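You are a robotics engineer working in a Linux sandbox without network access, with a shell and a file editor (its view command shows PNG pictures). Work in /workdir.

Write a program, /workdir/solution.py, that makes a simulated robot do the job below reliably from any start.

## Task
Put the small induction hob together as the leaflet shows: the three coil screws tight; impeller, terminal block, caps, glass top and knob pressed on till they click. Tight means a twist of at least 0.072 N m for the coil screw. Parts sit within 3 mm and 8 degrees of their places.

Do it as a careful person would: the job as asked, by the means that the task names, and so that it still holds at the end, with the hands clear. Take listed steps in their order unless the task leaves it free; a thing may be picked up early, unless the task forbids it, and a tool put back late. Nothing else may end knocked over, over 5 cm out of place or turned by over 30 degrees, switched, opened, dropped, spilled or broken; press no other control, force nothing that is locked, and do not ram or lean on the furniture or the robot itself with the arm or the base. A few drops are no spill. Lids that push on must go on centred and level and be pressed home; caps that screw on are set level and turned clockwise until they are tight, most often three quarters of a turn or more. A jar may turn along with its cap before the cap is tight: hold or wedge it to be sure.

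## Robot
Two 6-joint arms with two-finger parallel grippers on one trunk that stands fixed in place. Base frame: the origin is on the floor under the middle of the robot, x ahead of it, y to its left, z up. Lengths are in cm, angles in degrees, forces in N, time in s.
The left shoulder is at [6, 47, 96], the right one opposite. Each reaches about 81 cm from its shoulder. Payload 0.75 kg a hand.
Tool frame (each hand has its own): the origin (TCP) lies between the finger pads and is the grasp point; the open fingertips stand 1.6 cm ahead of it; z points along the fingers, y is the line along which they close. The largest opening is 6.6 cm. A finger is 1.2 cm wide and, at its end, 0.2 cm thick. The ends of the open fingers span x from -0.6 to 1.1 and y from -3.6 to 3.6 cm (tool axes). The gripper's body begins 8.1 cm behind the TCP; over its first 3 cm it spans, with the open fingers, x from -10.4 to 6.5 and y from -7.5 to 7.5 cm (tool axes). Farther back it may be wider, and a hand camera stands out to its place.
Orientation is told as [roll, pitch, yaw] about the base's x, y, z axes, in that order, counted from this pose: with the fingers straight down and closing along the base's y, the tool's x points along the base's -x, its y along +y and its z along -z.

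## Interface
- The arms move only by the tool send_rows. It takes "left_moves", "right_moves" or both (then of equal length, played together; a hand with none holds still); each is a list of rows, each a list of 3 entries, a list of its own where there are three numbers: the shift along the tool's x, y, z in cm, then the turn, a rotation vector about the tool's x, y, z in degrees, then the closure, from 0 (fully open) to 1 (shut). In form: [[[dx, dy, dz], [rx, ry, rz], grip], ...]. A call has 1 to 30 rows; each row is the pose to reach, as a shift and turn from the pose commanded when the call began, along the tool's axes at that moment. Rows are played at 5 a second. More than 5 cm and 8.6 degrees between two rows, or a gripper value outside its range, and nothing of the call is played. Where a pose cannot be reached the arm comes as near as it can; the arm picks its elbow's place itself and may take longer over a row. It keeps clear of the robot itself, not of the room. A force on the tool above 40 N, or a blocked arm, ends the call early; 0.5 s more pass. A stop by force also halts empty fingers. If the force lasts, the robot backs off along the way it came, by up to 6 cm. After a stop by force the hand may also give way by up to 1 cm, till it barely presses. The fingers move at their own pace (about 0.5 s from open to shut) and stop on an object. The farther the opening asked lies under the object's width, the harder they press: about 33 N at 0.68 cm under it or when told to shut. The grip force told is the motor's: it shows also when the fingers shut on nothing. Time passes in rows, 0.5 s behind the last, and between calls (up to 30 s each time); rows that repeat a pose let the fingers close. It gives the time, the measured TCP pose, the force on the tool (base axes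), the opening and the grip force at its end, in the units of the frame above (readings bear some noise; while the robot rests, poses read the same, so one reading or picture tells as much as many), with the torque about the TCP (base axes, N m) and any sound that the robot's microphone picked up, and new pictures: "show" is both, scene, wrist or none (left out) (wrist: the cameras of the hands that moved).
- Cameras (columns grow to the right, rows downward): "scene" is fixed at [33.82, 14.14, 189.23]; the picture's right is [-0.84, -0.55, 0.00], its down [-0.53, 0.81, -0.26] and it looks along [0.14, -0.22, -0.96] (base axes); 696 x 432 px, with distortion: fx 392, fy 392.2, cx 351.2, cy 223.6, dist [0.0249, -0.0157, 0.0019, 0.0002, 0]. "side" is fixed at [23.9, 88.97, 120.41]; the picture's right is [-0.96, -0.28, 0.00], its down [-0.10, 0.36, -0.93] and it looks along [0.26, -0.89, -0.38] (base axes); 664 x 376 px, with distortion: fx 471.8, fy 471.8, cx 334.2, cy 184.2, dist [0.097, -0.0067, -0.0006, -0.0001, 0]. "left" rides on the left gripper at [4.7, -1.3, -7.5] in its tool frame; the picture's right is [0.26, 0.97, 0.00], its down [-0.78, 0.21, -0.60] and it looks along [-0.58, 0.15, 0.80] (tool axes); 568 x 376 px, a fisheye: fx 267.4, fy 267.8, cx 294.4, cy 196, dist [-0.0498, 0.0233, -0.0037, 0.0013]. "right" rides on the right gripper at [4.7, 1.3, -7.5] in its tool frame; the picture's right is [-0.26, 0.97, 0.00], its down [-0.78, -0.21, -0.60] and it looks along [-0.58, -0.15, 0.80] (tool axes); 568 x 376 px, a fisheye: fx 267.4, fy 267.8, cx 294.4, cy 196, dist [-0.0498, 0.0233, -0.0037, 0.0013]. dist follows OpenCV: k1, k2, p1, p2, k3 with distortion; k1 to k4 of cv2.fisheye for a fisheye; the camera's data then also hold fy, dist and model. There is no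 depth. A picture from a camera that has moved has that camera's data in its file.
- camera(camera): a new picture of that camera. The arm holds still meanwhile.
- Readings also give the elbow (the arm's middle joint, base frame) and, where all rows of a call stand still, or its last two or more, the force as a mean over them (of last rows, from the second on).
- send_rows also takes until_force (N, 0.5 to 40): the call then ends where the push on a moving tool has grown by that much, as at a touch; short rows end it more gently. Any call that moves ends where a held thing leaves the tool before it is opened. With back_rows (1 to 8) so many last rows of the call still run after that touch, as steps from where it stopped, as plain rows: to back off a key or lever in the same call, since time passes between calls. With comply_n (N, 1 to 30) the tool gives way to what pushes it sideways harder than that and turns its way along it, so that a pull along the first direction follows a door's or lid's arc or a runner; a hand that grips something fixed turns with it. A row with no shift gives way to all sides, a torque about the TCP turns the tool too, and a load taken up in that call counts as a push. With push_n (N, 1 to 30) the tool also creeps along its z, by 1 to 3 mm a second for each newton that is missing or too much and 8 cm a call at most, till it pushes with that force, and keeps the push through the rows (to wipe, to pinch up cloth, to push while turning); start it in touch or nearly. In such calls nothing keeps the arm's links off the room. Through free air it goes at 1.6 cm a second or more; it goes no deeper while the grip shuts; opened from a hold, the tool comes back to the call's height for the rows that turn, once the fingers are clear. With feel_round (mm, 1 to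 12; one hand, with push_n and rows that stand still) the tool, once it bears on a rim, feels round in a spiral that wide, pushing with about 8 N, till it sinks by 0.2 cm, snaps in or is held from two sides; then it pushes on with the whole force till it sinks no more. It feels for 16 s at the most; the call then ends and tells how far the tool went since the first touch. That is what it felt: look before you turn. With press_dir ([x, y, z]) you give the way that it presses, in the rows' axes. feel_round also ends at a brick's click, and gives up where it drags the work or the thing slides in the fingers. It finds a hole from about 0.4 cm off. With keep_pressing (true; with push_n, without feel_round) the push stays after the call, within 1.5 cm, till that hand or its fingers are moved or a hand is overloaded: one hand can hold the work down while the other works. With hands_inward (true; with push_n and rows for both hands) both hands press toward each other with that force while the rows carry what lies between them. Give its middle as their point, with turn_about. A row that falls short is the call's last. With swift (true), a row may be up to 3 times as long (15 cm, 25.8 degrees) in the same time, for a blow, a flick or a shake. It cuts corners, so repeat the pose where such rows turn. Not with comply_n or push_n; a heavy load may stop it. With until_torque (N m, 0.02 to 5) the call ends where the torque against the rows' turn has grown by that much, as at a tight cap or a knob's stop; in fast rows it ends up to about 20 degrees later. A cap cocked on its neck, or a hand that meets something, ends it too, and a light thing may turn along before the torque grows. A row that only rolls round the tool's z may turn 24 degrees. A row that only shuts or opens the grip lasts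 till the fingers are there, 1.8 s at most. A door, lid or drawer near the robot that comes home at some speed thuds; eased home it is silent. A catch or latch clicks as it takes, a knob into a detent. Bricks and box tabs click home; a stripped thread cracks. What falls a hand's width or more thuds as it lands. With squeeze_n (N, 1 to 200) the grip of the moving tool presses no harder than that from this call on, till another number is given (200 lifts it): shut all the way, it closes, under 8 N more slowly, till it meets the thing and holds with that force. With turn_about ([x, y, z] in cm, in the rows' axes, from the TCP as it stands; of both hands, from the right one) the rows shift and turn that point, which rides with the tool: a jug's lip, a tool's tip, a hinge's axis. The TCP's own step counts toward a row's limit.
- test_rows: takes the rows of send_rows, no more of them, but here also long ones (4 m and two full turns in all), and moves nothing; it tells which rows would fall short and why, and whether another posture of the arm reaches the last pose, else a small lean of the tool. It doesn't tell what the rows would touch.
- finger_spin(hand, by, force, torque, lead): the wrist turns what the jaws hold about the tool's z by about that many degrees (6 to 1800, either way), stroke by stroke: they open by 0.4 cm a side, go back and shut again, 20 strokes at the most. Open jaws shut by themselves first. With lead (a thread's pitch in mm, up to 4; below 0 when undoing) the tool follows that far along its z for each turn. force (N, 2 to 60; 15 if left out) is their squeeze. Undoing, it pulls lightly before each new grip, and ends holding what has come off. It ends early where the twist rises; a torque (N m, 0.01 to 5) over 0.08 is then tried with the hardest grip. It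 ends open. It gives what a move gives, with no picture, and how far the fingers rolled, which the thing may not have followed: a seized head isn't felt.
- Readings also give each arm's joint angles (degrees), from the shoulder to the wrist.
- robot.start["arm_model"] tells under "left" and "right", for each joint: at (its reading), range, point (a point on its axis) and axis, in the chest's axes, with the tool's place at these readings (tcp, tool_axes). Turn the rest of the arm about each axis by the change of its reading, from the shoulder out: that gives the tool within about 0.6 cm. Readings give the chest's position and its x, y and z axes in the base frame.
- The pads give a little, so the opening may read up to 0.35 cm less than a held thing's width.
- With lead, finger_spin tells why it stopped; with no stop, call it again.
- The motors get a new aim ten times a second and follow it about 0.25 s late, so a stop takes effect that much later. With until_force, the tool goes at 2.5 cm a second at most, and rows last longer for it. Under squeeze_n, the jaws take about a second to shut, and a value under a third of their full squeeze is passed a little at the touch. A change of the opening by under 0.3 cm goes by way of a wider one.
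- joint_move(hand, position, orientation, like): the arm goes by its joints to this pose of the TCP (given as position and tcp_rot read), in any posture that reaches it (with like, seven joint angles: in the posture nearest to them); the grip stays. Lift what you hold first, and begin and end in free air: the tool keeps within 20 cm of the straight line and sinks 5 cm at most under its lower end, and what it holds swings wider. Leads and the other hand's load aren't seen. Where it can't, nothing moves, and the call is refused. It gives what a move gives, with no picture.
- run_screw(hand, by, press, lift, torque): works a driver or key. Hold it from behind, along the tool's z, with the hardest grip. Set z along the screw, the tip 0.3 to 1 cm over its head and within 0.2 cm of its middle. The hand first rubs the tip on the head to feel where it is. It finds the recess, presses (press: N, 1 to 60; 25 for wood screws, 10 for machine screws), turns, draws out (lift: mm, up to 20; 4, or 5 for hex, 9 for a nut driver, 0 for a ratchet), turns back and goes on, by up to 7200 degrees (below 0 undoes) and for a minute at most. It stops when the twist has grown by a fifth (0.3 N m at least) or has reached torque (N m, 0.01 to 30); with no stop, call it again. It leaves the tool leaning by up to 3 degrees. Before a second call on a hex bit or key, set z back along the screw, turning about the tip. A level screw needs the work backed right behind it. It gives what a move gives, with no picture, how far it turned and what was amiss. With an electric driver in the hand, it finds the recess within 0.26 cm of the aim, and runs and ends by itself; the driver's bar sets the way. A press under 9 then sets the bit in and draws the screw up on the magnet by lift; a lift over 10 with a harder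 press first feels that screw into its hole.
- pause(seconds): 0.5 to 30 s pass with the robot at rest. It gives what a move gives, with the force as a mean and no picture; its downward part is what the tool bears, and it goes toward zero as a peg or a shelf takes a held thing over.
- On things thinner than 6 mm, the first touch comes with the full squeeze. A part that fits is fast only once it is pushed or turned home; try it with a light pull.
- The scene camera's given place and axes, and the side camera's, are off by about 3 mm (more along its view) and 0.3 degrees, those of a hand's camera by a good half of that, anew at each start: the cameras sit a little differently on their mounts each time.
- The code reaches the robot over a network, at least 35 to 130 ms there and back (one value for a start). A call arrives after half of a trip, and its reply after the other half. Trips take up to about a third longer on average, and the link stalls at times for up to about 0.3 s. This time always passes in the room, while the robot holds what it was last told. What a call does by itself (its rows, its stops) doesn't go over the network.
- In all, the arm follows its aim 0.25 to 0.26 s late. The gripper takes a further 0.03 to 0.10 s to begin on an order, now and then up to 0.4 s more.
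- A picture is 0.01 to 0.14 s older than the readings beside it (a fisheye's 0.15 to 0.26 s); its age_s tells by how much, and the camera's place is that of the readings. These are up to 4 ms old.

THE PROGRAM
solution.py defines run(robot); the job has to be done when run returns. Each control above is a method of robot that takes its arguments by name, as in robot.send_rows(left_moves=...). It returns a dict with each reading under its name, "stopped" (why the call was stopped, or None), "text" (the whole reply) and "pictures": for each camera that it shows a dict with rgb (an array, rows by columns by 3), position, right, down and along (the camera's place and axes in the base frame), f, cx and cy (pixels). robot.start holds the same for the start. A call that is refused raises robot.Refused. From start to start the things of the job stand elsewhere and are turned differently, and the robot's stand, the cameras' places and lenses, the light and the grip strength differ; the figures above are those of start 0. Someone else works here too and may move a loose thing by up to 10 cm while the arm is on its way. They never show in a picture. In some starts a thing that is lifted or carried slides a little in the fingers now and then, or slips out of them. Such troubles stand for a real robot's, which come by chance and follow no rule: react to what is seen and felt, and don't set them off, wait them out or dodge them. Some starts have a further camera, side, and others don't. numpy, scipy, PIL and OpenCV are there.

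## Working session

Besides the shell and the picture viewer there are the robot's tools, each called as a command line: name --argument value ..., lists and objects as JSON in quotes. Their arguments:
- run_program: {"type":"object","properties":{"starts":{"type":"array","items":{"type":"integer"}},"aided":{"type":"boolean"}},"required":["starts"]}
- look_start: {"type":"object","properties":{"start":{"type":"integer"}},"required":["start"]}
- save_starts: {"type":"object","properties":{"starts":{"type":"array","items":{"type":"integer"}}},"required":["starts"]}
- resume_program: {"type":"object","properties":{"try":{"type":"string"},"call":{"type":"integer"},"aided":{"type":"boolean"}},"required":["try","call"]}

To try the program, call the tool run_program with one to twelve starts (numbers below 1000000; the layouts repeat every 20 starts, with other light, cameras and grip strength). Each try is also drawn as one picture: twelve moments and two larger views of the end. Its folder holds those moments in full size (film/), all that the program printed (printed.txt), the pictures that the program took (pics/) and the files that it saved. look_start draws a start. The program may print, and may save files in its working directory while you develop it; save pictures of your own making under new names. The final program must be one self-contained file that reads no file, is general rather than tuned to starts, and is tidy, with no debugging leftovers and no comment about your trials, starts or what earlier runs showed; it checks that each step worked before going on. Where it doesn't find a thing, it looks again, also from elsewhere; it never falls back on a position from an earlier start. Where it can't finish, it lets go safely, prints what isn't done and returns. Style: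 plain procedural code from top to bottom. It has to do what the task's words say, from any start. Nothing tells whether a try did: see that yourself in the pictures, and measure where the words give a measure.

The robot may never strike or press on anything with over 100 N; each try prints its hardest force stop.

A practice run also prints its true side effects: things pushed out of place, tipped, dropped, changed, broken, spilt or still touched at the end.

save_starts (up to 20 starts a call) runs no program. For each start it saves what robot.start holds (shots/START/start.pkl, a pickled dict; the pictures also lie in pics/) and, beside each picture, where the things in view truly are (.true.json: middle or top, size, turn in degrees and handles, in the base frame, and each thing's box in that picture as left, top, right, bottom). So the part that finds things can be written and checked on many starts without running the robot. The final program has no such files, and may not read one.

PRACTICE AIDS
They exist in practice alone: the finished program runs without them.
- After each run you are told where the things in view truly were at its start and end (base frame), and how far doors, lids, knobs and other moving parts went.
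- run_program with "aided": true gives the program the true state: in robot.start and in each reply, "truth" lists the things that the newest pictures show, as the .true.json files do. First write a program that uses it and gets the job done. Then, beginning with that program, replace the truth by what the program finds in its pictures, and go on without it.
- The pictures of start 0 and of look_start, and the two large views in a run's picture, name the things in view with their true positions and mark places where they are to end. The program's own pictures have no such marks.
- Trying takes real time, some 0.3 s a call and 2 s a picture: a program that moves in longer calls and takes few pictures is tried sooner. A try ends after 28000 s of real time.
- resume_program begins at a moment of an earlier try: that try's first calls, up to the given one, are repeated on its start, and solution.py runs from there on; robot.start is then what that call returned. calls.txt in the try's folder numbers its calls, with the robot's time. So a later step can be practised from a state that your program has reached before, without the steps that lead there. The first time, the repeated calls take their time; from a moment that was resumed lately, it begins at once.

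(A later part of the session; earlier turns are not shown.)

```bash
cd /workdir && for f in $(grep -l "SETBACK.*left the tool" runs/*/notes.txt); do echo == $f; grep -B3 "SETBACK.*left the tool" $f | cut -c1-110 | grep -v ">> stopped"; done; echo; awk '$1>=2560 && $1<=2830' runs/066_start50/notes.txt | cut -c1-170
```

```text
== runs/048_start22/notes.txt
1534 c962 v141 stations [ 56. 10. -179.] [ 56. 10. -179.] [54. 8. 90.] [54. -4. 90.] [54. -4. 90.]
1554 c965 v142 lying 0.86 [-0.03 0.04 0.11 0.32 -0.02 0.28]
1569 c975 v142 SETBACK stopped in row 5 (left hand): the held thing left the tool; the commanded pose is now t
== runs/048_start23/notes.txt
1442 c908 v125 slide [ 56.84 9.95 -178.4 ] [ 56.51 9.85 -179.77] [-0.13 -0.33 0.09 -0.53 0.31 -0.38] [-2.14 3.
1459 c916 v126 lying 0.87 [-0.04 0.05 0.11 0.31 0.02 0.07]
1472 c926 v126 SETBACK stopped in row 1 (left hand): the held thing left the tool; the commanded pose is now t
== runs/049_start15/notes.txt
1348 c882 v4 regrip 12 [-0.3 0.11 -0.12] [ 1.4 -0.6 6. ] 3.29
1373 c896 v5 lying 0.78 [ 0.43 1.49 0.2 0.15 -0.19 1.31]
1373 c896 v5 SETBACK stopped in row 6 (left hand): the held thing left the tool; the commanded pose is now the
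--
1418 c927 v6 regrip 12 [-0.24 0.19 -0.13] [ 3.5 -0.4 3.8] 3.35
1442 c941 v7 lying 0.76 [ 0.45 1.56 0.19 0.08 0.32 -2.35]
1442 c941 v7 SETBACK stopped in row 7 (left hand): the held thing left the tool; the commanded pose is now the
--
1553 c1015 v12 regrip 12 [-0.3 0.12 -0.12] [2. 0.1 3.8] 3.35
1578 c1029 v13 lying 0.77 [ 0.59 1.09 0.16 0.2 -0.02 0.08]
1578 c1029 v13 SETBACK stopped in row 7 (left hand): the held thing left the tool; the commanded pose is now t
== runs/057_start32/notes.txt
1128 c722 v105 soft 2.99 5.1
1129 c723 v105 closed [0.18 0.03 0.04] 2.96
1133 c725 v105 SETBACK stopped in row 7 (right hand): the held thing left the tool; the commanded pose is now 
== runs/059_start37/notes.txt
2274 c1484 v164 refit heat sensor 0.81 [-0. 0.04 0. 0. -0. 0. ]
2280 c1490 v164 at grasp [ 0.04 -0.04 -0.08] [-0.5 0.8 2.4]
2282 c1491 v164 SETBACK stopped in row 2 (right hand): the held thing left the tool; the commanded pose is now
== runs/059_start41/notes.txt
2607 c1780 v199 STATE before 05:26:37 cpu 122
2615 c1783 v201 confirm glass top 0.65 [0.45 0.38 0.35 0.01 0.25 1.73]
2622 c1787 v201 SETBACK stopped in row 10 (left hand): the held thing left the tool; the commanded pose is now
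== runs/059_start44/notes.txt
1524 c1065 v127 STATE t19 05:09:21 cpu 92
1528 c1067 v128 lying 0.84 [-0.01 0.02 0.08 0.08 -0.02 0.02]
1537 c1074 v128 SETBACK stopped in row 7 (left hand): the held thing left the tool; the commanded pose is now 
== runs/059_start46/notes.txt
1086 c746 v103 soft 3.0 5.4
1087 c747 v103 closed [ 0. -0.05 -0.1 ] 2.96
1095 c751 v103 SETBACK stopped in row 9 (right hand): the held thing left the tool; the commanded pose is now 
== runs/066_start49/notes.txt
545 c330 v50 soft 4.39 7.1
546 c331 v50 closed [ 0.12 -0. 0.15] 4.33
550 c334 v50 SETBACK stopped in row 1 (right hand): the held thing left the tool; the commanded pose is now th
--
1294 c820 v122 soft 2.98 7.4
1296 c821 v122 closed [-0.1 0.07 -0.13] 2.96
1300 c824 v122 SETBACK stopped in row 8 (left hand): the held thing left the tool; the commanded pose is now t
--
1412 c879 v139 soft 2.91 6.2
1413 c880 v139 closed [ 0. 0.04 -0.05] 2.89
1418 c883 v139 SETBACK stopped in row 7 (right hand): the held thing left the tool; the commanded pose is now 
== runs/066_start52/notes.txt
1241 c806 v120 soft 2.99 6.1
1242 c807 v120 closed [ 0.02 0.01 -0.06] 2.96
1247 c810 v120 SETBACK stopped in row 10 (right hand): the held thing left the tool; the commanded pose is now

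2560 c1705 v203 slide [ 45.96 29.41 -30.91] [ 46.36 29.45 -29.31] [ 0.09 0.24 -0.03] [-1.8 -3.08] -4.36
2561 c1706 v203 slide [ 43.82 28.23 -36.63] [ 44.33 28.15 -34.38] [ 0.11 0.24 -0.08] [-1.64 -2.88] -3.4
2562 c1707 v203 slide [ 43.85 28.2 -36.44] [ 44.33 28.15 -34.38] [ 0.11 0.24 -0.09] [ 0.82 -1.87] -2.05
2563 c1708 v203 slide [ 43.91 28.15 -36.14] [ 44.33 28.15 -34.38] [ 0.1 0.25 -0.11] [ 0.95 -1.61] -0.81
2576 c1716 v205 confirm base 0.7 [-0.12 0.01 0.02 0.02 0.16 0.34]
2576 c1716 v205 STATE before 07:30:10 cpu 163
2583 c1719 v207 confirm glass top 0.75 [ 0.41 -0. -0. -0.06 0.06 3.06]
2591 c1724 v207 lift 1.0 [-0.17 -0.01 -0.26] [-0.19 -0.03 -0.35] [ 7.8 0. -8.6] [ 0.3 3.1 -6.3]
2592 c1725 v207 lift 2.0 [-0.2 0.01 -0.11] [-0.2 -0.04 -0.45] [10. -0.2 -8.2] [ 0.6 1.8 -6.9]
2592 c1726 v207 lift 3.0 [-0.22 0.09 -0. ] [-0.19 0.02 -0.52] [10. -0.3 -6.6] [ 2.4 8. -6.2]
2593 c1727 v207 lift 4.0 [-0.22 0.27 -0.01] [-0.25 0.29 -0.5 ] [ 2.3 1.7 -6.1] [-1. -0.8 -7.5]
2594 c1728 v207 lift 5.0 [ 0.04 0.27 -0.1 ] [ 0.01 0.29 -0.81] [ 2. 0.4 -7.6] [ 4.3 10.9 -8.8]
2595 c1729 v207 lift 6.0 [ 0.02 0.07 -0.18] [-0.05 0.13 -1.9 ] [ 2.8 1.1 -8.4] [ 11.6 26.3 -10.6]
2596 c1730 v207 down 4.1 [0.12 0.04 4.05] [-7.1 0.4 0. ] [ 2.2 5.3 -4.5]
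2596 c1731 v207 down 3.85 [-0.04 0. 3.62] [ 1.2 1. -1.3] [ 2.5 6.2 -2.6]
2597 c1732 v207 down 3.6 [-0.13 -0.06 3.46] [ 0.9 0.8 -1.1] [ 2.1 5.1 -2.3]
2598 c1733 v207 down 3.35 [ 0.09 -0.14 3.42] [-7.9 -1.4 0.8] [-3.8 -9.4 -2.7]
2599 c1734 v207 down 3.1 [-0.01 0.03 3.2 ] [0.8 0.2 0.9] [ -5.8 -12.9 -1.8]
2600 c1735 v207 down 2.85 [-0.01 0.18 3.01] [-1.3 1.3 0.1] [ -4.8 -11.8 -1.3]
2600 c1736 v207 down 2.6 [-0.03 0.03 2.55] [-2.8 1.1 -1.8] [ 0.5 0.3 -0.9]
2601 c1737 v207 down 2.35 [ 0.06 -0.05 2.43] [-4.1 -0.1 -1.6] [ -5. -11.6 -0.9]
2602 c1738 v207 down 2.1 [0.08 0.04 2.18] [ 2.2 -0.3 -0.1] [ -6.1 -12.1 -1.6]
2603 c1739 v207 down 1.85 [-0.09 0.14 1.77] [ 1.4 1.7 -2.3] [-2. -4.7 -0.4]
2604 c1740 v207 down 1.6 [0.19 0.02 1.65] [-8.3 -0.4 -0.2] [-0.6 -1.9 0. ]
2604 c1741 v207 down 1.35 [-0.19 0.01 1.18] [ 3.5 0.8 -2.4] [ 0.6 2.4 -1.4]
2605 c1742 v207 down 1.1 [0.18 0.03 1.24] [-6.8 0.9 0.1] [-5.5 -8.8 -2.4]
2606 c1743 v207 down 0.85 [-0.15 0.02 0.73] [ 3.1 1.2 -2.4] [ 0.6 3.8 -0.7]
2607 c1744 v207 down 0.6 [ 0.18 -0.04 0.74] [-7.3 0.7 -0.8] [ -6.4 -14.2 -0.8]
2608 c1745 v207 down 0.35 [0.19 0.04 0.57] [-6.6 1.2 -0.6] [ -6.9 -14.3 -0.3]
2608 c1746 v207 down 0.1 [0.2 0.03 0.39] [-6.2 1.3 0.1] [-3.7 -9.8 -0.7]
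2609 c1747 v207 down -0.15 [0.26 0.1 0.26] [-4.6 1.7 -0.1] [-0.8 -1. -2.3]
2610 c1748 v207 down -0.4 [0.25 0.13 0.15] [-7. 2. 3.6] [-1. -4.4 0.6]
2610 c1748 v207 SETBACK the glass top does not come up 
2671 c1783 v219 board [ 0.03 -0.02 -0. -0. 0. 0.03]
2686 c1792 v223 stray screwdriver [0.85 0.85 0.85 0.84 0.84 0.79 0. ] [39.37 52.92 74.11 0.75 -0.9 -2.23]
2686 c1792 v223 find glass top [0.85 0.54] [44.41 28.24 75.22] [45.13 24.83 75.23]
2686 c1792 v223 find base [0.74 0.53] [56.58 -3.7 75.22] [56.58 -3.71 75.21]
2686 c1792 v223 find knob [0.95 0.36] [ 41.06 -38.57 75.19] [39.86 15.94 75.2 ]
2686 c1792 v223 glass place [ 44.03 28.09 75.2 0. 0. -34.02] 2.54
2707 c1796 v225 confirm base 0.7 [ 0. -0.01 0.04 0.02 0.19 0.09]
2707 c1796 v225 STATE before 07:31:57 cpu 177
2714 c1799 v227 confirm glass top 0.74 [ 0. 0.03 0.01 -0. 0.06 -0.11]
2720 c1803 v227 lift 1.0 [-0.16 -0.06 -0.2 ] [-0.18 -0.03 -0.41] [ 8.1 1.3 -7.8] [-0.2 0.6 -6.2]
2721 c1804 v227 lift 2.0 [-0.16 0. -0.27] [-0.22 0.01 -0.53] [10.9 1.3 -9.2] [-0.9 -0.3 -6.2]
2722 c1805 v227 lift 3.0 [-0.18 0.08 -0.09] [-0.18 0.03 -0.45] [10.5 1.2 -7.8] [ 1.3 3. -5.4]
2723 c1806 v227 lift 4.0 [-0.2 0.32 -0.15] [-0.2 0.34 -0.57] [ 4. 1.1 -7.4] [-0.6 1.8 -8.5]
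2723 c1807 v227 lift 5.0 [ 0.04 0.04 -0.01] [-0.02 0.1 -1.55] [ 3.4 0.3 -7.7] [ 9.5 20.6 -10.7]
2723 c1808 v227 >> stopped in row 1 (right hand): the force on the tool passed its limit at 40 N (the readings are from after the stop); the commanded pose is now the mea
2727 c1811 v227 down 3.36 [-0.62 -0.25 2.3 ] [-0.5 -2.8 -0.6] [ 8.5 17.9 -9.3]
2728 c1812 v227 down 3.11 [-0.08 0.06 2.63] [-8.9 -1.6 -0.6] [-5. -9.7 -1.9]
2729 c1813 v227 down 2.86 [ 0.07 -0.04 2.28] [-8.9 -2. -2.1] [ 3.8 6.2 -1.2]
2730 c1814 v227 down 2.61 [-0.1 -0.07 1.93] [-1.1 -1.1 -1. ] [ -4.9 -11.7 -2.2]
2730 c1815 v227 down 2.36 [ 0.19 -0.03 1.89] [-9.7 -2. -0.8] [-1.5 -6.8 -2.6]
2731 c1816 v227 down 2.11 [-0.21 0.03 1.34] [ 2.6 -1.2 -1.4] [ 2.1 2.2 -1.8]
2732 c1817 v227 down 1.86 [0.2 0.07 1.4 ] [-9.2 -0.5 -0.3] [ -5.5 -12.4 -1.4]
2733 c1818 v227 down 1.61 [-0.16 -0.04 0.77] [ 0.7 0.4 -3.3] [ 2.6 7.2 -2.2]
2734 c1819 v227 down 1.36 [ 0.15 -0.05 0.81] [-7.9 -1.6 -0.4] [ -4.4 -12.9 -1.7]
2734 c1820 v227 down 1.11 [-0.14 0.04 0.53] [ 0.5 0.1 -2.1] [-2. -3.5 -0.9]
2735 c1821 v227 down 0.86 [0.26 0.01 0.42] [-9.8 -1.7 -0.4] [-1.5 -3.8 -1.8]
2736 c1822 v227 down 0.61 [ 0.07 -0.07 0.03] [11.7 0.2 2.9] [3.4 4.1 2.8]
2737 c1823 v227 down 0.36 [0.14 0.03 0.03] [-9.7 -0.9 1.1] [ -5.2 -12.6 2.6]
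2738 c1824 v227 down 0.11 [0.18 0.09 0.02] [-2.7 1. 3.9] [ -7.6 -20.1 4.3]
2738 c1825 v227 down -0.14 [0.21 0.16 0.01] [-6.5 1.7 6.2] [ -8.6 -21.2 7.1]
2739 c1826 v227 down -0.39 [0.26 0.22 0.01] [-4.8 2.4 7.8] [ -9.9 -20.8 9.9]
2739 c1826 v227 SETBACK stopped in row 1 (right hand): the force on the tool passed its limit at 40 N (the readings are from after the stop); the commanded pose is now th
2801 c1862 v239 board [ 0.01 0.01 -0. -0. 0. -0.02]
2817 c1871 v243 stray screwdriver [0.85 0.84 0.84 0.83 0.83 0.78 0. ] [39.4 52.9 73.99 -0.06 -0.33 -2.35]
2817 c1871 v243 find glass top [0.83 0.65] [44.56 28.54 75.21] [44.55 28.55 75.21]
2817 c1871 v243 find base [0.73 0.51] [56.6 -3.71 75.24] [56.6 -3.71 75.24]
2817 c1871 v243 find knob [0.92 0.29] [ 41.09 -38.55 75.19] [42.42 4.56 75.2 ]
2817 c1871 v243 glass place [ 44.1 28.1 75.2 0. 0. -34.1] 2.59
```

```bash
cd /workdir && cat src/g_slide.py src/c_arm.py
```

```text
# ----------------------------------------------------------------------------
# Getting about, and sliding the base and the glass over the board
# ----------------------------------------------------------------------------

def aloft(arm, pose):
    """The pose, raised so that the hand and what it holds are clear of everything on the board."""
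    lowest = tip_of(pose)[2] if arm.held is None else min(tip_of(pose)[2], (pose @ arm.held)[2, 3] + 1)
    return shift(z=max(level() + 11.5 - lowest, 0)) @ pose


def travel(goals):
    """Take one hand or both up, across and down to their goals; a hand without a goal first gets out of the way."""
    for hand, arm in arms.items():
        if hand not in goals and norm(miss(arm, rest_pose(arm))) > 3:
            go_through({hand: [aloft(arm, aimed(arm)), rest_pose(arm)]}, 4)
    if goals:
        go_through({hand: [aloft(arms[hand], aimed(arms[hand])), aloft(arms[hand], goal), goal] for hand, goal in goals.items()})


def on_board(pose):
    return shift(*pose[:2, 3], level()) @ turn(z=yaw_of(pose))


def is_near(pose, goal, distance):
    return norm((goal - pose)[:2, 3]) < distance and abs(wrap(yaw_of(goal) - yaw_of(pose))) < 4.3 * distance


def track(poses):
    """Closely spaced poses on the board that lead through the given ones."""
    path = [on_board(poses[0])]
    for start, goal in zip(poses, poses[1:]):
        way, angle = (goal - start)[:2, 3], wrap(yaw_of(goal) - yaw_of(start))
        count = int(round(max(norm(way) / 0.8, abs(angle) / 3)))
        path += [on_board(shift(*way * i / count) @ start @ turn(z=angle * i / count)) for i in range(1, count + 1)]


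def wall_holds():
    """Tool poses in the base's frame that pinch the top of its wall."""
    holds = []
    for side in range(4):
        depth, half = (WALL.y, WALL.x) if side % 2 else (WALL.x, WALL.y)
        for along, facing, lean, cant in itertools.product(np.linspace(2.1 - half, half - 2.1, 11), (90, -90), (0, 15, 30, 40), (0, 12, -12, 20, -20)):
            holds.append(turn(z=90 * side) @ shift(depth, along, WALL.top - 0.5) @ turn(y=cant) @ hand_at((0, 0, -0.45), facing, lean))
    return np.array(holds)


def stroke_costs(arm, holds, path, gap):
    """For each hold (rows), the worst strain from the path's start up to each of its poses (columns)."""
    costs = strain(arm, path @ holds[:, None]) + (np.array([tilt_of(hold @ DOWN) for hold in holds])[:, None] / 25) ** 2
    usable = np.flatnonzero(costs[:, 0] < np.inf)
    costs[usable[clearance(path[0] @ holds[usable], gap, bench.things + bench.rests) < 0.1]] = np.inf
    return np.maximum.accumulate(costs, axis=1)


def plan_stroke(path):
    """Holds for both hands that take the base far along a path with little strain, if possible to where it stands firm,
    and the number of poses that they cover."""
    holds = wall_holds()
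    costs = [stroke_costs(arm, holds, path, 1.8) for arm in arms.values()]
    left, right = (np.argsort(cost[:, 0])[:600] for cost in costs)
    bodies, tips = (holds @ (-2, 0, -10, 1))[:, :3], tip_of(holds)
    apart = cdist(tips[left], tips[right])
    spans = np.where((cdist(bodies[left], bodies[right]) > 22) & (apart > 15), 40 / (apart + 1), np.inf)
    gains = 0.5 * np.arange(len(path)) + np.r_[30 * stands_firm(path[:-1]) * (np.arange(len(path) - 1) > 2), 36]
    strokes = []
    for end in range(1, len(path)):
        pairs = costs[0][left, end, None] + costs[1][right, end] + spans
        strokes.append((pairs.min() - gains[end], *np.unravel_index(pairs.argmin(), pairs.shape), end + 1))
    cost, i, j, count = min(strokes)
    if cost == np.inf:
        raise Setback("there is no hold on the base")
    return {"left": holds[left[i]], "right": holds[right[j]]}, count


def sliding_loads(tips, start, goal, friction):
    """Forces at one or two fingertips that slide a thing on four feet from one pose toward another."""
    feet = polar(16, np.arange(45, 360, 90)).T @ np.eye(2, 3)
    pulls = carry(goal, feet) - carry(start, feet)
    pulls *= friction / 4 / (norm(pulls, axis=1, keepdims=True) + 1e-9)
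    moment = np.cross(carry(start, feet) - tips.mean(0), pulls).sum(0) * (0, 0, 1)
    levers = tips - tips.mean(0)
    return pulls.sum(0) / len(tips) + np.cross(moment, levers) / ((levers ** 2).sum() + 1e-9)


def felt_pose(holds):
    """Where the hands have the thing that they hold."""
    poses = [arms[hand].pose @ inv(hold) for hand, hold in holds.items()]
    tips, points = tip_of(np.array([arms[hand].pose for hand in holds])), tip_of(np.array(list(holds.values())))
    yaw = bearing(tips[1] - tips[0]) - bearing(points[1] - points[0]) if len(holds) > 1 else yaw_of(poses[0])
    return shift(*tips.mean(0)) @ turn(z=yaw) @ shift(*-points.mean(0))


def take_hold(thing, holds, opening, width):
    """Look where a large thing stands and grip it; gives the holds as they came out."""
    hands = [arms[hand] for hand in holds]
    for arm in hands:
        arm.grip = closure(opening)
    travel({hand: shift(z=4) @ thing.pose @ hold for hand, hold in holds.items()})
    confirm(thing, [look(arm) for arm in hands])
    go_through({hand: [thing.pose @ hold @ shift(z=-2.8)] for hand, hold in holds.items()})
    for arm in hands:
        learn_lead(arm)
    go_through({hand: [thing.pose @ hold @ shift(z=z) for z in (-2.6, 0)] for hand, hold in holds.items()}, 0.8)
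    for arm in hands:
        goal = aimed(arm)
        if miss(arm, goal)[2] > 0.3:
            learn_lead(arm)
            creep(arm, goal)
        if miss(arm, goal)[2] > 0.55:
            raise Setback(f"the fingers landed on the {thing.name}")
    set_gap(hands, 0)
    if max(abs(arm.gap - width) for arm in hands) > 0.3 + 0.03 * width:
        raise Setback(f"the fingers missed the {thing.name}")
    return {arm.name: inv(on_board(thing.pose)) @ arm.pose for arm in hands}


def let_go(hands, opening):
    """Stop pushing, open the fingers where they are, and lift them clear."""
    relax(hands)
    set_gap(hands, opening)
    for arm in hands:
        arm.held, arm.load = None, np.zeros(3)
        creep(arm, shift(z=0.8) @ aimed(arm))
    go_through({arm.name: [shift(z=2.7) @ aimed(arm)] for arm in hands}, 1.2)


def slide(thing, holds, path, friction):
    """Slide a held thing along a path, pulling and twisting the harder the more it trails."""
    hands = [arms[hand] for hand in holds]
    extra, twist = np.zeros((len(hands), 3)), 0.0
    for poses in np.array_split(path[1:], np.ceil((len(path) - 1) / 3)):
        loads = sliding_loads(tip_of(np.array([arm.pose for arm in hands])), thing.pose, poses[-1], friction) + extra
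        for arm, load in zip(hands, loads):
            arm.load = np.r_[load[:2], -2.5 * (thing is bench.base)]
        follow({hand: poses @ shift(*tip_of(hold)) @ turn(z=twist) @ shift(*-tip_of(hold)) @ hold for hand, hold in holds.items()})
        thing.pose = on_board(felt_pose(holds))
        lags = -np.array([miss(arm, aimed(arm)) for arm in hands])
        note("slide", six_of(thing.pose)[[0, 1, 5]], six_of(poses[-1])[[0, 1, 5]], lags.ravel(), loads[:, :2].ravel(), twist)
        if norm(lags, axis=1).max() > 3.5:
            raise Setback(f"the {thing.name} does not slide")
        extra = np.clip(extra + lags, -5, 5)
        if len(hands) == 1:
            twist = np.clip(twist + 0.6 * wrap(yaw_of(poses[-1]) - yaw_of(thing.pose)), -8, 8)


def base_path(start, goal):
    """Straight to the goal or, to turn, by way of the turning place, with the feet kept on the board where there is room."""
    if abs(wrap(yaw_of(goal) - yaw_of(start))) < 8:
        return track([start, goal])
    middle = turning_place()
    path = track([start, *[shift(*middle) @ turn(z=yaw_of(pose)) for pose in (start, goal)], goal])
    inward = max((polar(0.25, angle) for angle in range(0, 360, 10)), key=lambda way: inside_board(middle + (*way, 0)))
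    room = np.cumprod([room_for(BASE_PLAN, shift(*inward * i) @ path, lying_about()) > 1 for i in range(1, 10)], axis=0).sum(0)
    room[[0, -1]] = 0
    numbers = np.arange(len(path))
    return np.array([shift(*inward * (room + abs(numbers - i)).min()) @ path[i] for i in numbers])


def move_base(station):
    """Bring the base to a station, stroke by stroke."""
    base = bench.base
    for _ in range(12):
        if is_near(base.pose, station, 0.7):
            return
        path = base_path(base.pose, station)
        holds, count = plan_stroke(path)
        slide(base, take_hold(base, holds, 1.8, 0.5), path[:count], 8.5)
        let_go(arms.values(), 1.8)
    raise Setback("the base does not get to its station")


def handle_holds(sides=(1, -1)):
    """Tool poses in the glass's frame that span a handle."""
    return np.array([hand_at((HANDLE_X, side * 13.3 + np.sign(facing) * 0.9 * np.tan(np.radians(lean)), 0.85), facing, lean)
                     for side in sides for facing in (90, -90) for lean in range(0, 40, 5)])


def move_glass(goal, will_do):
    """Slide the glass toward a place on the board by one of its handles, till it has a pose that will do."""
    glass, holds = bench.glass, handle_holds()
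    for _ in range(5):
        if will_do(on_board(glass.pose)):
            return
        path = np.array([*track([glass.pose, goal]), *[on_board(goal)] * 4])
        costs = np.array([stroke_costs(arm, holds, path, 6.3) for arm in arms.values()])
        count = (costs < np.inf).any((0, 1)).sum()
        if count < 2:
            break
        hand, i = np.unravel_index(costs[..., count - 1].argmin(), costs.shape[:2])
        arm = list(arms.values())[hand]
        slide(glass, take_hold(glass, {arm.name: holds[i]}, 6.3, 4.95), path[:count], 2)
        let_go([arm], 6.3)
    raise Setback("the glass does not get to its place")


def put_glass_aside():
    """Slide the glass to its end of the board, as far as the board bears it well."""
    side = np.sign((inv(bench.board.pose) @ bench.glass.pose)[1, 3])
    yaw = 180 * round(yaw_of(inv(bench.board.pose) @ bench.glass.pose) / 180)
    goals = bench.board.pose @ pose_grid(np.arange(-3.5, 3.6, 0.5), side * np.arange(28, 38.6, 0.5), [yaw])
    room = room_for(GLASS[:3], goals, [thing for thing in lying_about() if thing is not bench.glass])
    goal = goals[(10 * np.minimum(room, 1) + 0.2 * np.minimum(room, 4) - inside_board(goals[:, :3, 3])).argmax()]
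    move_glass(goal, lambda pose: is_near(pose, goal, 1.2))


def confirm(thing, views, doubt=0.3):
    """Correct a thing's pose by close pictures."""
    before = thing.pose
    thing.pose = on_board(thing.pose)
    support = refit(thing, views, (doubt, doubt, 0.06, 0.12, 0.12, 4 * doubt), bench.things)
    note("confirm", thing.name, round(support, 2), six_of(inv(on_board(before)) @ thing.pose))
    if support < 0.35:
        raise Setback(f"the {thing.name} is not where it was")


# ----------------------------------------------------------------------------
# Arms: kinematics, errors of the readings, and moves through the joints' friction
# ----------------------------------------------------------------------------

UPPER_ARM = (5.955, 0.0, 30.0)
FOREARM = 30.0
HAND = 19.97
REACH = 59.6
DOWN = np.diag([-1.0, 1.0, -1.0, 1.0])
FINGERTIP = np.array([0.24, 0.0, 1.58])

# Lead of the command over the reading, for a joint that turns back and one that turns on,
# and its growth as the arm stretches out.
LEAD = np.array([[-0.2, -1.45, -0.85, -0.2, -0.2, -0.3], [0.2, -0.1, 0.1, 0.2, 0.15, 0.3]])
LEAD_GROWTH = np.array([[0, -0.95, -0.35, 0, 0, 0], [0, -0.2, 0.15, 0, 0, 0]])

# N cm per degree that a joint is held back from its command.
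STIFFNESS = np.array([140, 420, 460, 55, 100, 30])

# Waist and elbow answer small commands worst.
STICKY = [0, 2]

arms = {}

# catches: how many have been heard to snap in and not to pop out again.
link = SimpleNamespace(robot=None, time=0.0, catches=0)


class Setback(Exception):
    """A step did not come off."""


def forward(arm, q):
    elbow = shift(*arm.shoulder) @ turn(z=q[0]) @ turn(y=q[1]) @ shift(*UPPER_ARM) @ turn(y=q[2])
    return elbow @ shift(z=FOREARM) @ turn(z=q[3]) @ turn(y=q[4]) @ turn(z=q[5]) @ shift(z=HAND)


def wrist_of(arm, pose):
    """The wrist's place at true poses of the tool, counted from the shoulder."""
    return pose[..., :3, 3] - HAND * pose[..., :3, 2] - arm.shoulder - arm.errors[6:9]


def joints_for(arm, pose):
    wrist, upper = pose[:3, 3] - HAND * pose[:3, 2] - arm.shoulder, norm(UPPER_ARM)
    crank = bearing(UPPER_ARM[::-2])
    cosine = (wrist @ wrist - upper ** 2 - FOREARM ** 2) / (2 * upper * FOREARM)
    bend = np.degrees(np.arccos(np.clip(cosine, -1, 1)))
    waist = bearing(wrist)
    pitch = bearing((wrist[2], norm(wrist[:2]))) - bearing(polar(FOREARM, bend) + (upper, 0))
    hand = (turn(z=waist) @ turn(y=pitch + bend)).T @ pose
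    return np.array([waist, pitch - crank, bend + crank, bearing(hand[:, 2]), tilt_of(hand),
                     bearing((-hand[2, 0], hand[2, 1]))])


def true_pose(arm, q):
    """Where the tool truly is at these joint readings."""
    return shift(*arm.errors[6:9]) @ forward(arm, q + arm.errors[:6])


def reading_for(arm, pose):
    """The joint readings at which the tool truly has this pose."""
    return joints_for(arm, shift(*-arm.errors[6:9]) @ pose) - arm.errors[:6]


def within_reach(arm, pose):
    """The pose, drawn toward the shoulder as far as it has to be."""
    wrist = wrist_of(arm, pose)
    excess = norm(wrist[:2]) - np.sqrt(REACH ** 2 - wrist[2] ** 2)
    return shift(*polar(-max(excess, 0), bearing(wrist))) @ pose


def tip_of(pose):
    return pose[..., :3, :3] @ FINGERTIP + pose[..., :3, 3]


def pose_read(reply, hand):
    pose = shift(*reply[hand + "_position"])
    pose[:3, :3] = Rotation.from_euler("xyz", reply[hand + "_tcp_rot"], degrees=True).as_matrix()
    return pose @ DOWN


def take_readings(reply):
    link.time = reply["time"]
    link.catches += reply["text"].count("snap") - reply["text"].count(" pop")
    for hand, arm in arms.items():
        arm.q = joints_for(arm, pose_read(reply, hand))
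        arm.pose = true_pose(arm, arm.q)
        arm.gap = reply[hand + "_finger_gap"]
        arm.grip_force = reply[hand + "_gripper_force"]
        arm.force = np.array(reply.get(hand + "_mean force", reply[hand + "_ft_force"]))


def connect(robot):
    link.robot = robot
    for hand in ("left", "right"):
        shoulder = np.round(robot.start["chest position"], 1) + robot.start["arm_model"][hand]["point"][1]
        arms[hand] = SimpleNamespace(name=hand, shoulder=shoulder, errors=np.zeros(15), grip=0.0, load=np.zeros(3),
                                     command=None, cargo=None, held=None, lead_fix=np.zeros((2, 6)),
                                     mount=inv(pose_read(robot.start, hand)) @ given_pose(robot.start["pictures"][hand]))
    take_readings(robot.start)


def lead_to(arm, q):
    """The joint command that brings the arm to these readings against its friction and its load."""
    arm.edge = np.clip(arm.edge + (q - arm.aim) / 0.06, 0, 1)
    arm.aim = q
    stretch = (norm(wrist_of(arm, forward(arm, q))[:2]) - 35) / 20
    back, on = LEAD + stretch * LEAD_GROWTH + arm.lead_fix
    command = q + back + (on - back) * arm.edge
    if arm.load.any():
        levers = np.degrees([tip_of(forward(arm, q + step)) - tip_of(forward(arm, q)) for step in np.eye(6)])
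        command += levers @ arm.load / STIFFNESS
    return command


def regain(arm):
    """Make the commanded pose known again, as it is not at first and after a stop."""
    if arm.command is None:
        arm.aim, arm.edge = arm.q, np.full(6, 0.5)
        command = forward(arm, lead_to(arm, arm.q))
        angles = Rotation.from_matrix((command @ DOWN)[:3, :3]).as_euler("xyz", degrees=True)
        take_readings(link.robot.joint_move(hand=arm.name, position=command[:3, 3].tolist(), orientation=angles.tolist()))
        arm.command = command


def aimed(arm):
    """The true pose that the arm was last sent to."""
    regain(arm)
    return true_pose(arm, arm.aim)


def row_of(arm, step):
    return [step[:3].round(3).tolist(), step[3:].round(3).tolist(), arm.grip]


def follow(paths, **options):
    """Play lists of true poses, about one row each, with one hand or both; gives the last reply."""
    moving = [arms[hand] for hand in paths]
    for arm in moving:
        regain(arm)
    rows = [[arm.command for arm in moving]]
    for poses in zip(*paths.values()):
        last = rows[-1]
        steps = np.array([six_of(inv(start) @ forward(arm, lead_to(arm, reading_for(arm, pose))))
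                          for arm, start, pose in zip(moving, last, poses)])
        count = int((norm(steps.reshape(-1, 2, 3), axis=2) / (4.7, 8.3)).max()) + 1
        rows += [[start @ nudge(step * (i + 1) / count) for start, step in zip(last, steps)] for i in range(count)]
    for chunk in np.array_split(rows[1:], np.ceil((len(rows) - 1) / 24)):
        moves = {}
        for arm, poses in zip(moving, chunk.swapaxes(0, 1)):
            steps = [six_of(inv(arm.command) @ pose).round(2) for pose in poses]
            moves[arm.name + "_moves"] = [row_of(arm, step) for step in steps]
            arm.command = arm.command @ nudge(steps[-1])
        reply = link.robot.send_rows(**moves, **options)
        take_readings(reply)
        if reply["stopped"] or "out of reach" in reply["text"]:
            for arm in moving:
                arm.command, arm.load = None, np.zeros(3)
            raise Setback(reply["stopped"] or "out of reach")
    return reply


def easing(length):
    """Shares of a way that is so many full rows long, with ever shorter rows at its end."""
    left, step = [0.0], 0.08
    while left[-1] + 1.2 * step < length:
        left.append(left[-1] + step)
        step = min(2.3 * step, 1)
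    return 1 - np.array(left[::-1]) / max(length, 1e-6)


def way_between(arm, start, goal, step):
    """Poses along which the wrist goes straight in plan, the tool climbs evenly and its roll stays clear of the stops."""
    ends = []
    for end in (start, goal):
        heading = bearing(wrist_of(arm, end))
        lean = polar(tilt_of(end @ DOWN), bearing(end[:, 2]) - 90)
        yaw = yaw_of(turn(*-lean) @ end @ DOWN)
        ends.append(np.r_[carry(end, (0, 0, -HAND))[:2], end[2, 3], lean, heading + wrap(yaw - heading)])
    change = ends[1] - ends[0]
    poses = []
    for share in easing(max(norm((goal - start)[:3, 3]) / step, norm(change[3:]) / 7.5)):
        x, y, z, *lean, yaw = ends[0] + share * change
        pose = shift(x, y) @ turn(*lean) @ turn(z=yaw) @ DOWN @ shift(z=HAND)
        poses.append(within_reach(arm, shift(z=z - pose[2, 3]) @ pose))
    return poses


def go(arm, pose, step=3.0):
    follow({arm.name: way_between(arm, aimed(arm), pose, step)})


def go_through(stops, step=3.0):
    """Take one hand or both, in step, through equally many poses."""
    paths = {hand: [aimed(arms[hand])] for hand in stops}
    for goals in zip(*stops.values()):
        ways = [way_between(arms[hand], paths[hand][-1], goal, step) for hand, goal in zip(stops, goals)]
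        count = max(map(len, ways))
        for hand, way in zip(stops, ways):
            paths[hand] += way + way[-1:] * (count - len(way))
    follow({hand: path[1:] for hand, path in paths.items()})


def stay(arm, rows=1, **options):
    return follow({arm.name: [aimed(arm)] * rows}, **options)


def roll(arm, by, step=22.5, about=(0, 0, 0), sway=0.0, **options):
    """Roll the hand clockwise about the line from its wrist to a point in its frame, toward which it sways by
    a distance meanwhile; gives whether the torque stopped it."""
    regain(arm)
    axis = np.add(about, (0, 0, HAND))
    steps = [shift(z=-HAND) @ turn(*share * by * axis / norm(axis)) @ turn(y=np.degrees(share * sway / axis[2])) @ shift(z=HAND)
             for share in np.linspace(0, 1, int(abs(by) / step) + 2)[1:]]
    reply = link.robot.send_rows(**{arm.name + "_moves": [row_of(arm, six_of(step)) for step in steps]}, **options)
    take_readings(reply)
    arm.aim, arm.command = arm.q, None if reply["stopped"] else arm.command @ steps[-1]
    if reply["stopped"] and "torque grew" not in reply["stopped"]:
        raise Setback(reply["stopped"])
    return bool(reply["stopped"])


def working_point(arm, pose):
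    """The foot of what the hand holds, or else its fingertips, at this pose of the tool."""
    return tip_of(pose) if arm.held is None else (pose @ arm.held)[:3, 3]


def miss(arm, pose):
    """How far the working point is from where this pose has it."""
    return working_point(arm, arm.pose) - working_point(arm, pose)


def learn_lead(arm):
    """After a move through free air: correct the lead by what the joints that were to turn fell short."""
    short = np.clip(arm.aim - arm.q, -0.8, 0.8) * (abs(arm.edge - 0.5) > 0.05)
    arm.lead_fix = np.clip(0.97 * arm.lead_fix + short * (0.15 + 0.27 * np.array([1 - arm.edge, arm.edge])), -1.5, 1.5)
    arm.aim = arm.q


def creep(arm, pose):
    """Make a short move in which the hand tilts a little about its working point, so that the sticky joints can rest."""
    pivot = shift(*working_point(arm, pose))

    def tilted(angles):
        return pivot @ turn(*angles) @ inv(pivot) @ pose

    angles = least_squares(lambda angles: (reading_for(arm, tilted(angles)) - arm.aim)[STICKY], (0, 0)).x
    arm.edge[STICKY] = 0.5
    follow({arm.name: [tilted(angles.clip(-2, 2))]})


def home_in(arm, pose, heights):
    """Come down to these heights over a pose, correcting on the way, unless something bars it."""
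    for height in heights:
        learn_lead(arm)
        creep(arm, shift(z=height) @ pose)
        if arm.force[2] > 10 and miss(arm, pose)[2] > height + 0.5:
            return
    for tolerance in (0.08, 0.1, 0.12):
        if arm.force[2] < 6 and norm(miss(arm, shift(z=heights[-1]) @ pose) * (1, 1, 0.2 if heights[-1] else 0.6)) > tolerance:
            learn_lead(arm)
            creep(arm, shift(z=heights[-1]) @ pose)


def lower(arm, pose):
    """Go down through a pose in short steps till something bears the hand; gives how far above the pose that is."""
    height, push, free = miss(arm, pose)[2], 0.0, max(arm.force[2], 2)
    while push < 4 and height > -1.4:
        arm.aim, arm.load = arm.q, np.array([0, 0, -push])
        creep(arm, shift(z=height - 0.25) @ pose)
        before, height = height, miss(arm, pose)[2]
        push = max(push + 8 * (0.2 - before + height), -0.5)
        if arm.force[2] > free + 3.5 and before - height < 0.15:
            break
    arm.aim, arm.load = arm.q, np.zeros(3)
    note("lowered", push, miss(arm, pose), arm.force)
    return height


def relax(hands):
    """Leave the joints to their friction where they are, so that the hands neither push nor rise."""
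    for arm in hands:
        arm.aim, arm.edge, arm.load = arm.q, np.full(6, 0.5), np.array([0, 0, -1.8])
    follow({arm.name: [aimed(arm)] for arm in hands})


def closure(gap):
    return float(np.clip(1 - gap / 6.58, 0, 1))


def set_gap(hands, gap, force=200):
    for arm in hands:
        arm.grip = closure(gap)
    follow({arm.name: [aimed(arm)] * 2 for arm in hands}, squeeze_n=force)


def hand_at(tip, yaw, lean=0.0):
    """Tool pose with the fingertips at a point, its camera facing along yaw, leaning that way."""
    return shift(*tip) @ turn(z=yaw) @ turn(y=-lean) @ DOWN @ shift(*-FINGERTIP)
```

```bash
cd /workdir && awk '$1>=2830 && $1<=2875' runs/066_start50/notes.txt | cut -c1-140 | head -16; cat dev/calls.py; python dev/calls.py 066:50 1724 1731 right;  python dev/calls.py 066:50 1804 1810 right; for s in 47 48 52 53 55 56 57 58; do echo $s; grep "glass place\|lift 6\|lift 10" runs/066_start$s/notes.txt | cut -c1-130; done
```

```text
2837 c1875 v245 confirm base 0.69 [-0.03 0.01 0.03 -0.01 0.18 0.1 ]
2837 c1875 v245 STATE before 07:33:40 cpu 192
2844 c1878 v247 confirm glass top 0.74 [ 0.01 0.01 0.01 -0.02 0.04 -0.05]
2850 c1882 v247 lift 1.0 [-0.2 -0.01 -0.09] [-0.19 -0.02 -0.16] [ 8.7 1.3 -7.8] [ 6.1 13.7 -7.1]
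2851 c1883 v247 lift 2.0 [-0.2 0. -0.06] [-0.09 -0.07 -0.19] [10.8 0.2 -7. ] [ 4.8 9.2 -8.3]
2852 c1884 v247 lift 3.0 [-0.21 -0.01 -0.1 ] [-0.13 -0.09 -0.25] [ 7.8 0.8 -7.6] [ 6. 13.1 -7.6]
2853 c1885 v247 lift 4.0 [-0.37 -0.05 -0.24] [-0.37 -0.03 -0.32] [ 1.8 0.2 -8.1] [ 2.2 4.8 -7.4]
2854 c1886 v247 lift 5.0 [ 0.07 -0.19 0.08] [ 0.04 -0.21 -0.13] [ 0.4 0.9 -5.7] [ 3. 4.9 -7.8]
2854 c1887 v247 lift 6.0 [ 0.11 -0.17 0.14] [ 0.06 -0.13 -0.04] [ 1.3 0.1 -6.4] [-0.5 -0.6 -7.7]
2855 c1888 v247 lift 7.0 [ 0.06 -0.07 0.07] [ 0.03 -0.08 -0.09] [ 2.8 0.4 -8. ] [ 0.8 0.4 -6.8]
2856 c1889 v247 lift 8.0 [0.07 0.11 0.05] [ 0.09 0.1 -0.08] [ 3.1 1.9 -5.8] [-0.1 -0.9 -7.2]
2857 c1890 v247 lift 9.0 [-0.04 0.12 -0.04] [-0.01 0.06 -0.17] [ 2.8 0.5 -5.8] [ 1.3 2.5 -6.6]
2858 c1891 v247 lift 10.0 [-0.09 0.05 -0.02] [-0.12 0.06 -0.2 ] [ 2.3 0.8 -6.4] [-0.3 2.2 -6.4]
2871 c1896 v249 over base 0.58 0.58 0.53 0.6 [-0.1 -0.1 -0.06 0.05 -0.13 0. 0.04 -0.08 -0.08 -0.33 -0.06 -0.11 -0.08 -0.14 -0.05 -0.42 0. 0.
2874 c1899 v251 over base 0.55 0.44 0.5 0.6 [ 0.05 0.1 -0.13 -0.36 -0.4 -0.3 0.01 -0.05 -0.06 -0.15 0.11 -0.06 -0.05 -0.09 -0.01 -0.09 -0.09
# calls.py RUN a b hand : readings call by call
exec(open('/workdir/dev/show.py').read())
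recorded(sys.argv[1]);get(len(VW)-1);a=arms[sys.argv[4]]
for c in range(int(sys.argv[2]),int(sys.argv[3])+1):
    d=L[c];take_readings(d);aim=true_pose(a,d['aim'][a.name])
    print(c,d['call'][:4],round(d['time']),'tip',tip_of(a.pose)-(0,0,level()),'miss',tip_of(a.pose)-tip_of(aim),'z',a.pose[:3,2],'F',a.force,'T',d.get(a.name+'_wrist_torque'),a.gap)
print(a.q)
1724 send 2591 tip [37.85 16.65  1.67] miss [-0.19 -0.03 -0.35] z [ 0.33  0.53 -0.78] F [ 0.3  3.1 -6.3] T [0.28, -0.1, 0.11] 4.99
1725 send 2592 tip [37.84 16.64  2.56] miss [-0.2  -0.04 -0.45] z [ 0.33  0.53 -0.78] F [ 0.6  1.8 -6.9] T [0.24, -0.13, 0.09] 4.99
1726 send 2592 tip [37.84 16.69  3.5 ] miss [-0.19  0.02 -0.52] z [ 0.33  0.53 -0.78] F [ 2.4  8.  -6.2] T [0.23, -0.18, 0.12] 4.99
1727 send 2593 tip [37.78 16.97  4.51] miss [-0.25  0.29 -0.5 ] z [ 0.33  0.53 -0.78] F [-1.  -0.8 -7.5] T [0.03, 0.03, 0.17] 4.99
1728 send 2594 tip [38.04 16.96  5.21] miss [ 0.01  0.29 -0.81] z [ 0.33  0.53 -0.78] F [ 4.3 10.9 -8.8] T [0.15, -0.15, 0.07] 4.99
1729 send 2595 tip [37.98 16.8   5.12] miss [-0.05  0.13 -1.9 ] z [ 0.33  0.52 -0.79] F [ 11.6  26.3 -10.6] T [0.05, -0.19, -0.01] 4.99
1730 send 2596 tip [38.08 16.83  4.8 ] miss [ 0.1   0.03 -0.32] z [ 0.34  0.53 -0.78] F [ 2.2  5.3 -4.5] T [-0.35, 0.11, -0.06] 4.99
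1731 send 2596 tip [37.92 16.78  4.45] miss [-0.01  0.   -0.42] z [ 0.34  0.53 -0.78] F [ 2.5  6.2 -2.6] T [-0.01, -0.1, -0.01] 4.99
[64.86 62.08 43.95 -9.72 36.65 11.67]
1804 send 2721 tip [38.26 17.29  2.84] miss [-0.22  0.01 -0.53] z [ 0.34  0.53 -0.78] F [-0.9 -0.3 -6.2] T [0.31, -0.13, 0.09] 4.99
1805 send 2722 tip [38.31 17.32  3.92] miss [-0.18  0.03 -0.45] z [ 0.34  0.54 -0.77] F [ 1.3  3.  -5.4] T [0.31, -0.11, 0.12] 4.99
1806 send 2723 tip [38.28 17.63  4.8 ] miss [-0.2   0.34 -0.57] z [ 0.34  0.54 -0.77] F [-0.6  1.8 -8.5] T [0.23, 0.03, 0.05] 4.99
1807 send 2723 tip [38.46 17.39  4.82] miss [-0.02  0.1  -1.55] z [ 0.34  0.53 -0.78] F [  9.5  20.6 -10.7] T [-0.09, -0.05, -0.02] 4.99
1808 send 2725 tip [38.38 17.26  4.73] miss [-0.1  -0.02 -2.64] z [ 0.33  0.53 -0.78] F [-3.1 -6.5 -1.9] T [0.29, -0.24, 0.0] 4.99
1809 join 2726 tip [38.37 17.26  4.72] miss [-0.11 -0.02 -2.65] z [ 0.33  0.53 -0.78] F [-2.4 -6.2 -1.5] T [0.33, -0.24, 0.02] 4.99
1810 join 2726 tip [38.28 17.27  4.47] miss [-0.09  0.01 -0.25] z [ 0.33  0.53 -0.78] F [ 6.1 11.4 -2.1] T [0.04, -0.02, -0.14] 4.99
[64.68 64.22 39.56 -8.84 38.89 10.06]
47
2526 c1691 v204 glass place [ 44.16 27.3 75.18 0. 0. -33.37] 1.88
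2583 c1727 v209 lift 6.0 [0.21 0.04 0.13] [ 0.24 -0.02 -0.04] [ 6.3 0.6 -6.9] [ 1.7 0.4 -7.3]
2586 c1731 v209 lift 10.0 [ 0.09 -0. 0.1 ] [ 0.08 -0.06 -0.09] [ 2.7 0.1 -6. ] [ 1.8 3.7 -7.3]
48
2562 c1747 v209 glass place [ 43.91 26.31 75.17 0. 0. -34.78] 1.37
2618 c1783 v214 lift 6.0 [0.17 0.01 0.22] [ 0.24 -0. 0.12] [ 2.4 1.2 -7. ] [ 0.1 -0.2 -7.6]
2622 c1787 v214 lift 10.0 [0.19 0.17 0.28] [0.35 0.06 0.15] [ 3.9 1. -6.5] [ 0.6 -0.1 -7. ]
52
2686 c1754 v221 glass place [ 44.4 27.31 75.26 0. 0. -35.04] 2.07
2750 c1790 v226 lift 6.0 [0.02 0.15 0.02] [ 0.03 0.12 -0.08] [ 1.6 0.5 -7.2] [ 1.4 1.4 -7.2]
2753 c1794 v226 lift 10.0 [0.01 0.12 0.04] [ 0.01 0.11 -0.03] [ 2.5 1.9 -6.1] [ 0.7 1.7 -7.1]
53
2716 c1778 v209 glass place [ 44.11 26.95 75.19 0. 0. -35.08] 1.65
2776 c1814 v214 lift 6.0 [-0.08 -0.04 0.05] [-0.02 -0.14 -0.18] [ 4. 1.4 -6.3] [-0.1 1.2 -6.9]
2779 c1818 v214 lift 10.0 [-0.08 0.04 0.09] [-0.03 -0.07 -0.19] [ 4.4 1.1 -6.9] [ 0.1 1.3 -7.3]
55
2731 c1832 v209 glass place [ 44.18 26.92 75.13 0. 0. -35.66] 1.72
2789 c1868 v214 lift 6.0 [-0.1 -0.09 0.09] [ 0.02 -0.19 0.03] [ 2.7 0.1 -6. ] [ 0.6 2.1 -6.8]
2793 c1872 v214 lift 10.0 [-0.09 -0.16 0.06] [-0.06 -0.24 -0.02] [ 1.7 0.5 -6.7] [ 1. 2.9 -7.1]
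56
3265 c2087 v261 glass place [ 44.01 26.92 75.38 0. 0. -34.82] 1.59
3324 c2123 v266 lift 6.0 [0.1 0.09 0.04] [ 0.1 0.05 -0. ] [ 1.6 0.1 -7.2] [ 1.1 2.8 -7.1]
3328 c2127 v266 lift 10.0 [0.1 0.17 0.1 ] [ 0.1 0.1 -0.06] [ 3.6 0.9 -6.4] [ 2.7 5.7 -7. ]
57
2351 c1629 v186 glass place [ 43.84 27.59 75.2 0. 0. -34.78] 2.04
2412 c1665 v191 lift 6.0 [ 0.14 -0.02 0.06] [ 0.09 -0.01 -0.29] [ 3. 0.4 -6.5] [ 2. 5.9 -8.3]
2415 c1669 v191 lift 10.0 [0.14 0.02 0.06] [ 0.15 -0.02 -0.28] [ 1.5 -0.5 -7. ] [ 1.6 3.4 -7.3]
58
2611 c1763 v198 glass place [ 43.59 27.15 75.13 0. 0. -33.54] 1.82
2668 c1799 v203 lift 6.0 [ 0.07 0.14 -0.03] [ 0.12 0.06 -0.08] [ 3.1 1.2 -7.4] [ 0.7 1.4 -7. ]
2671 c1803 v203 lift 10.0 [0.1 0.07 0.04] [ 0.1 0.03 -0.01] [ 2.8 2.1 -5.8] [ 0.3 1.8 -6.9]
```

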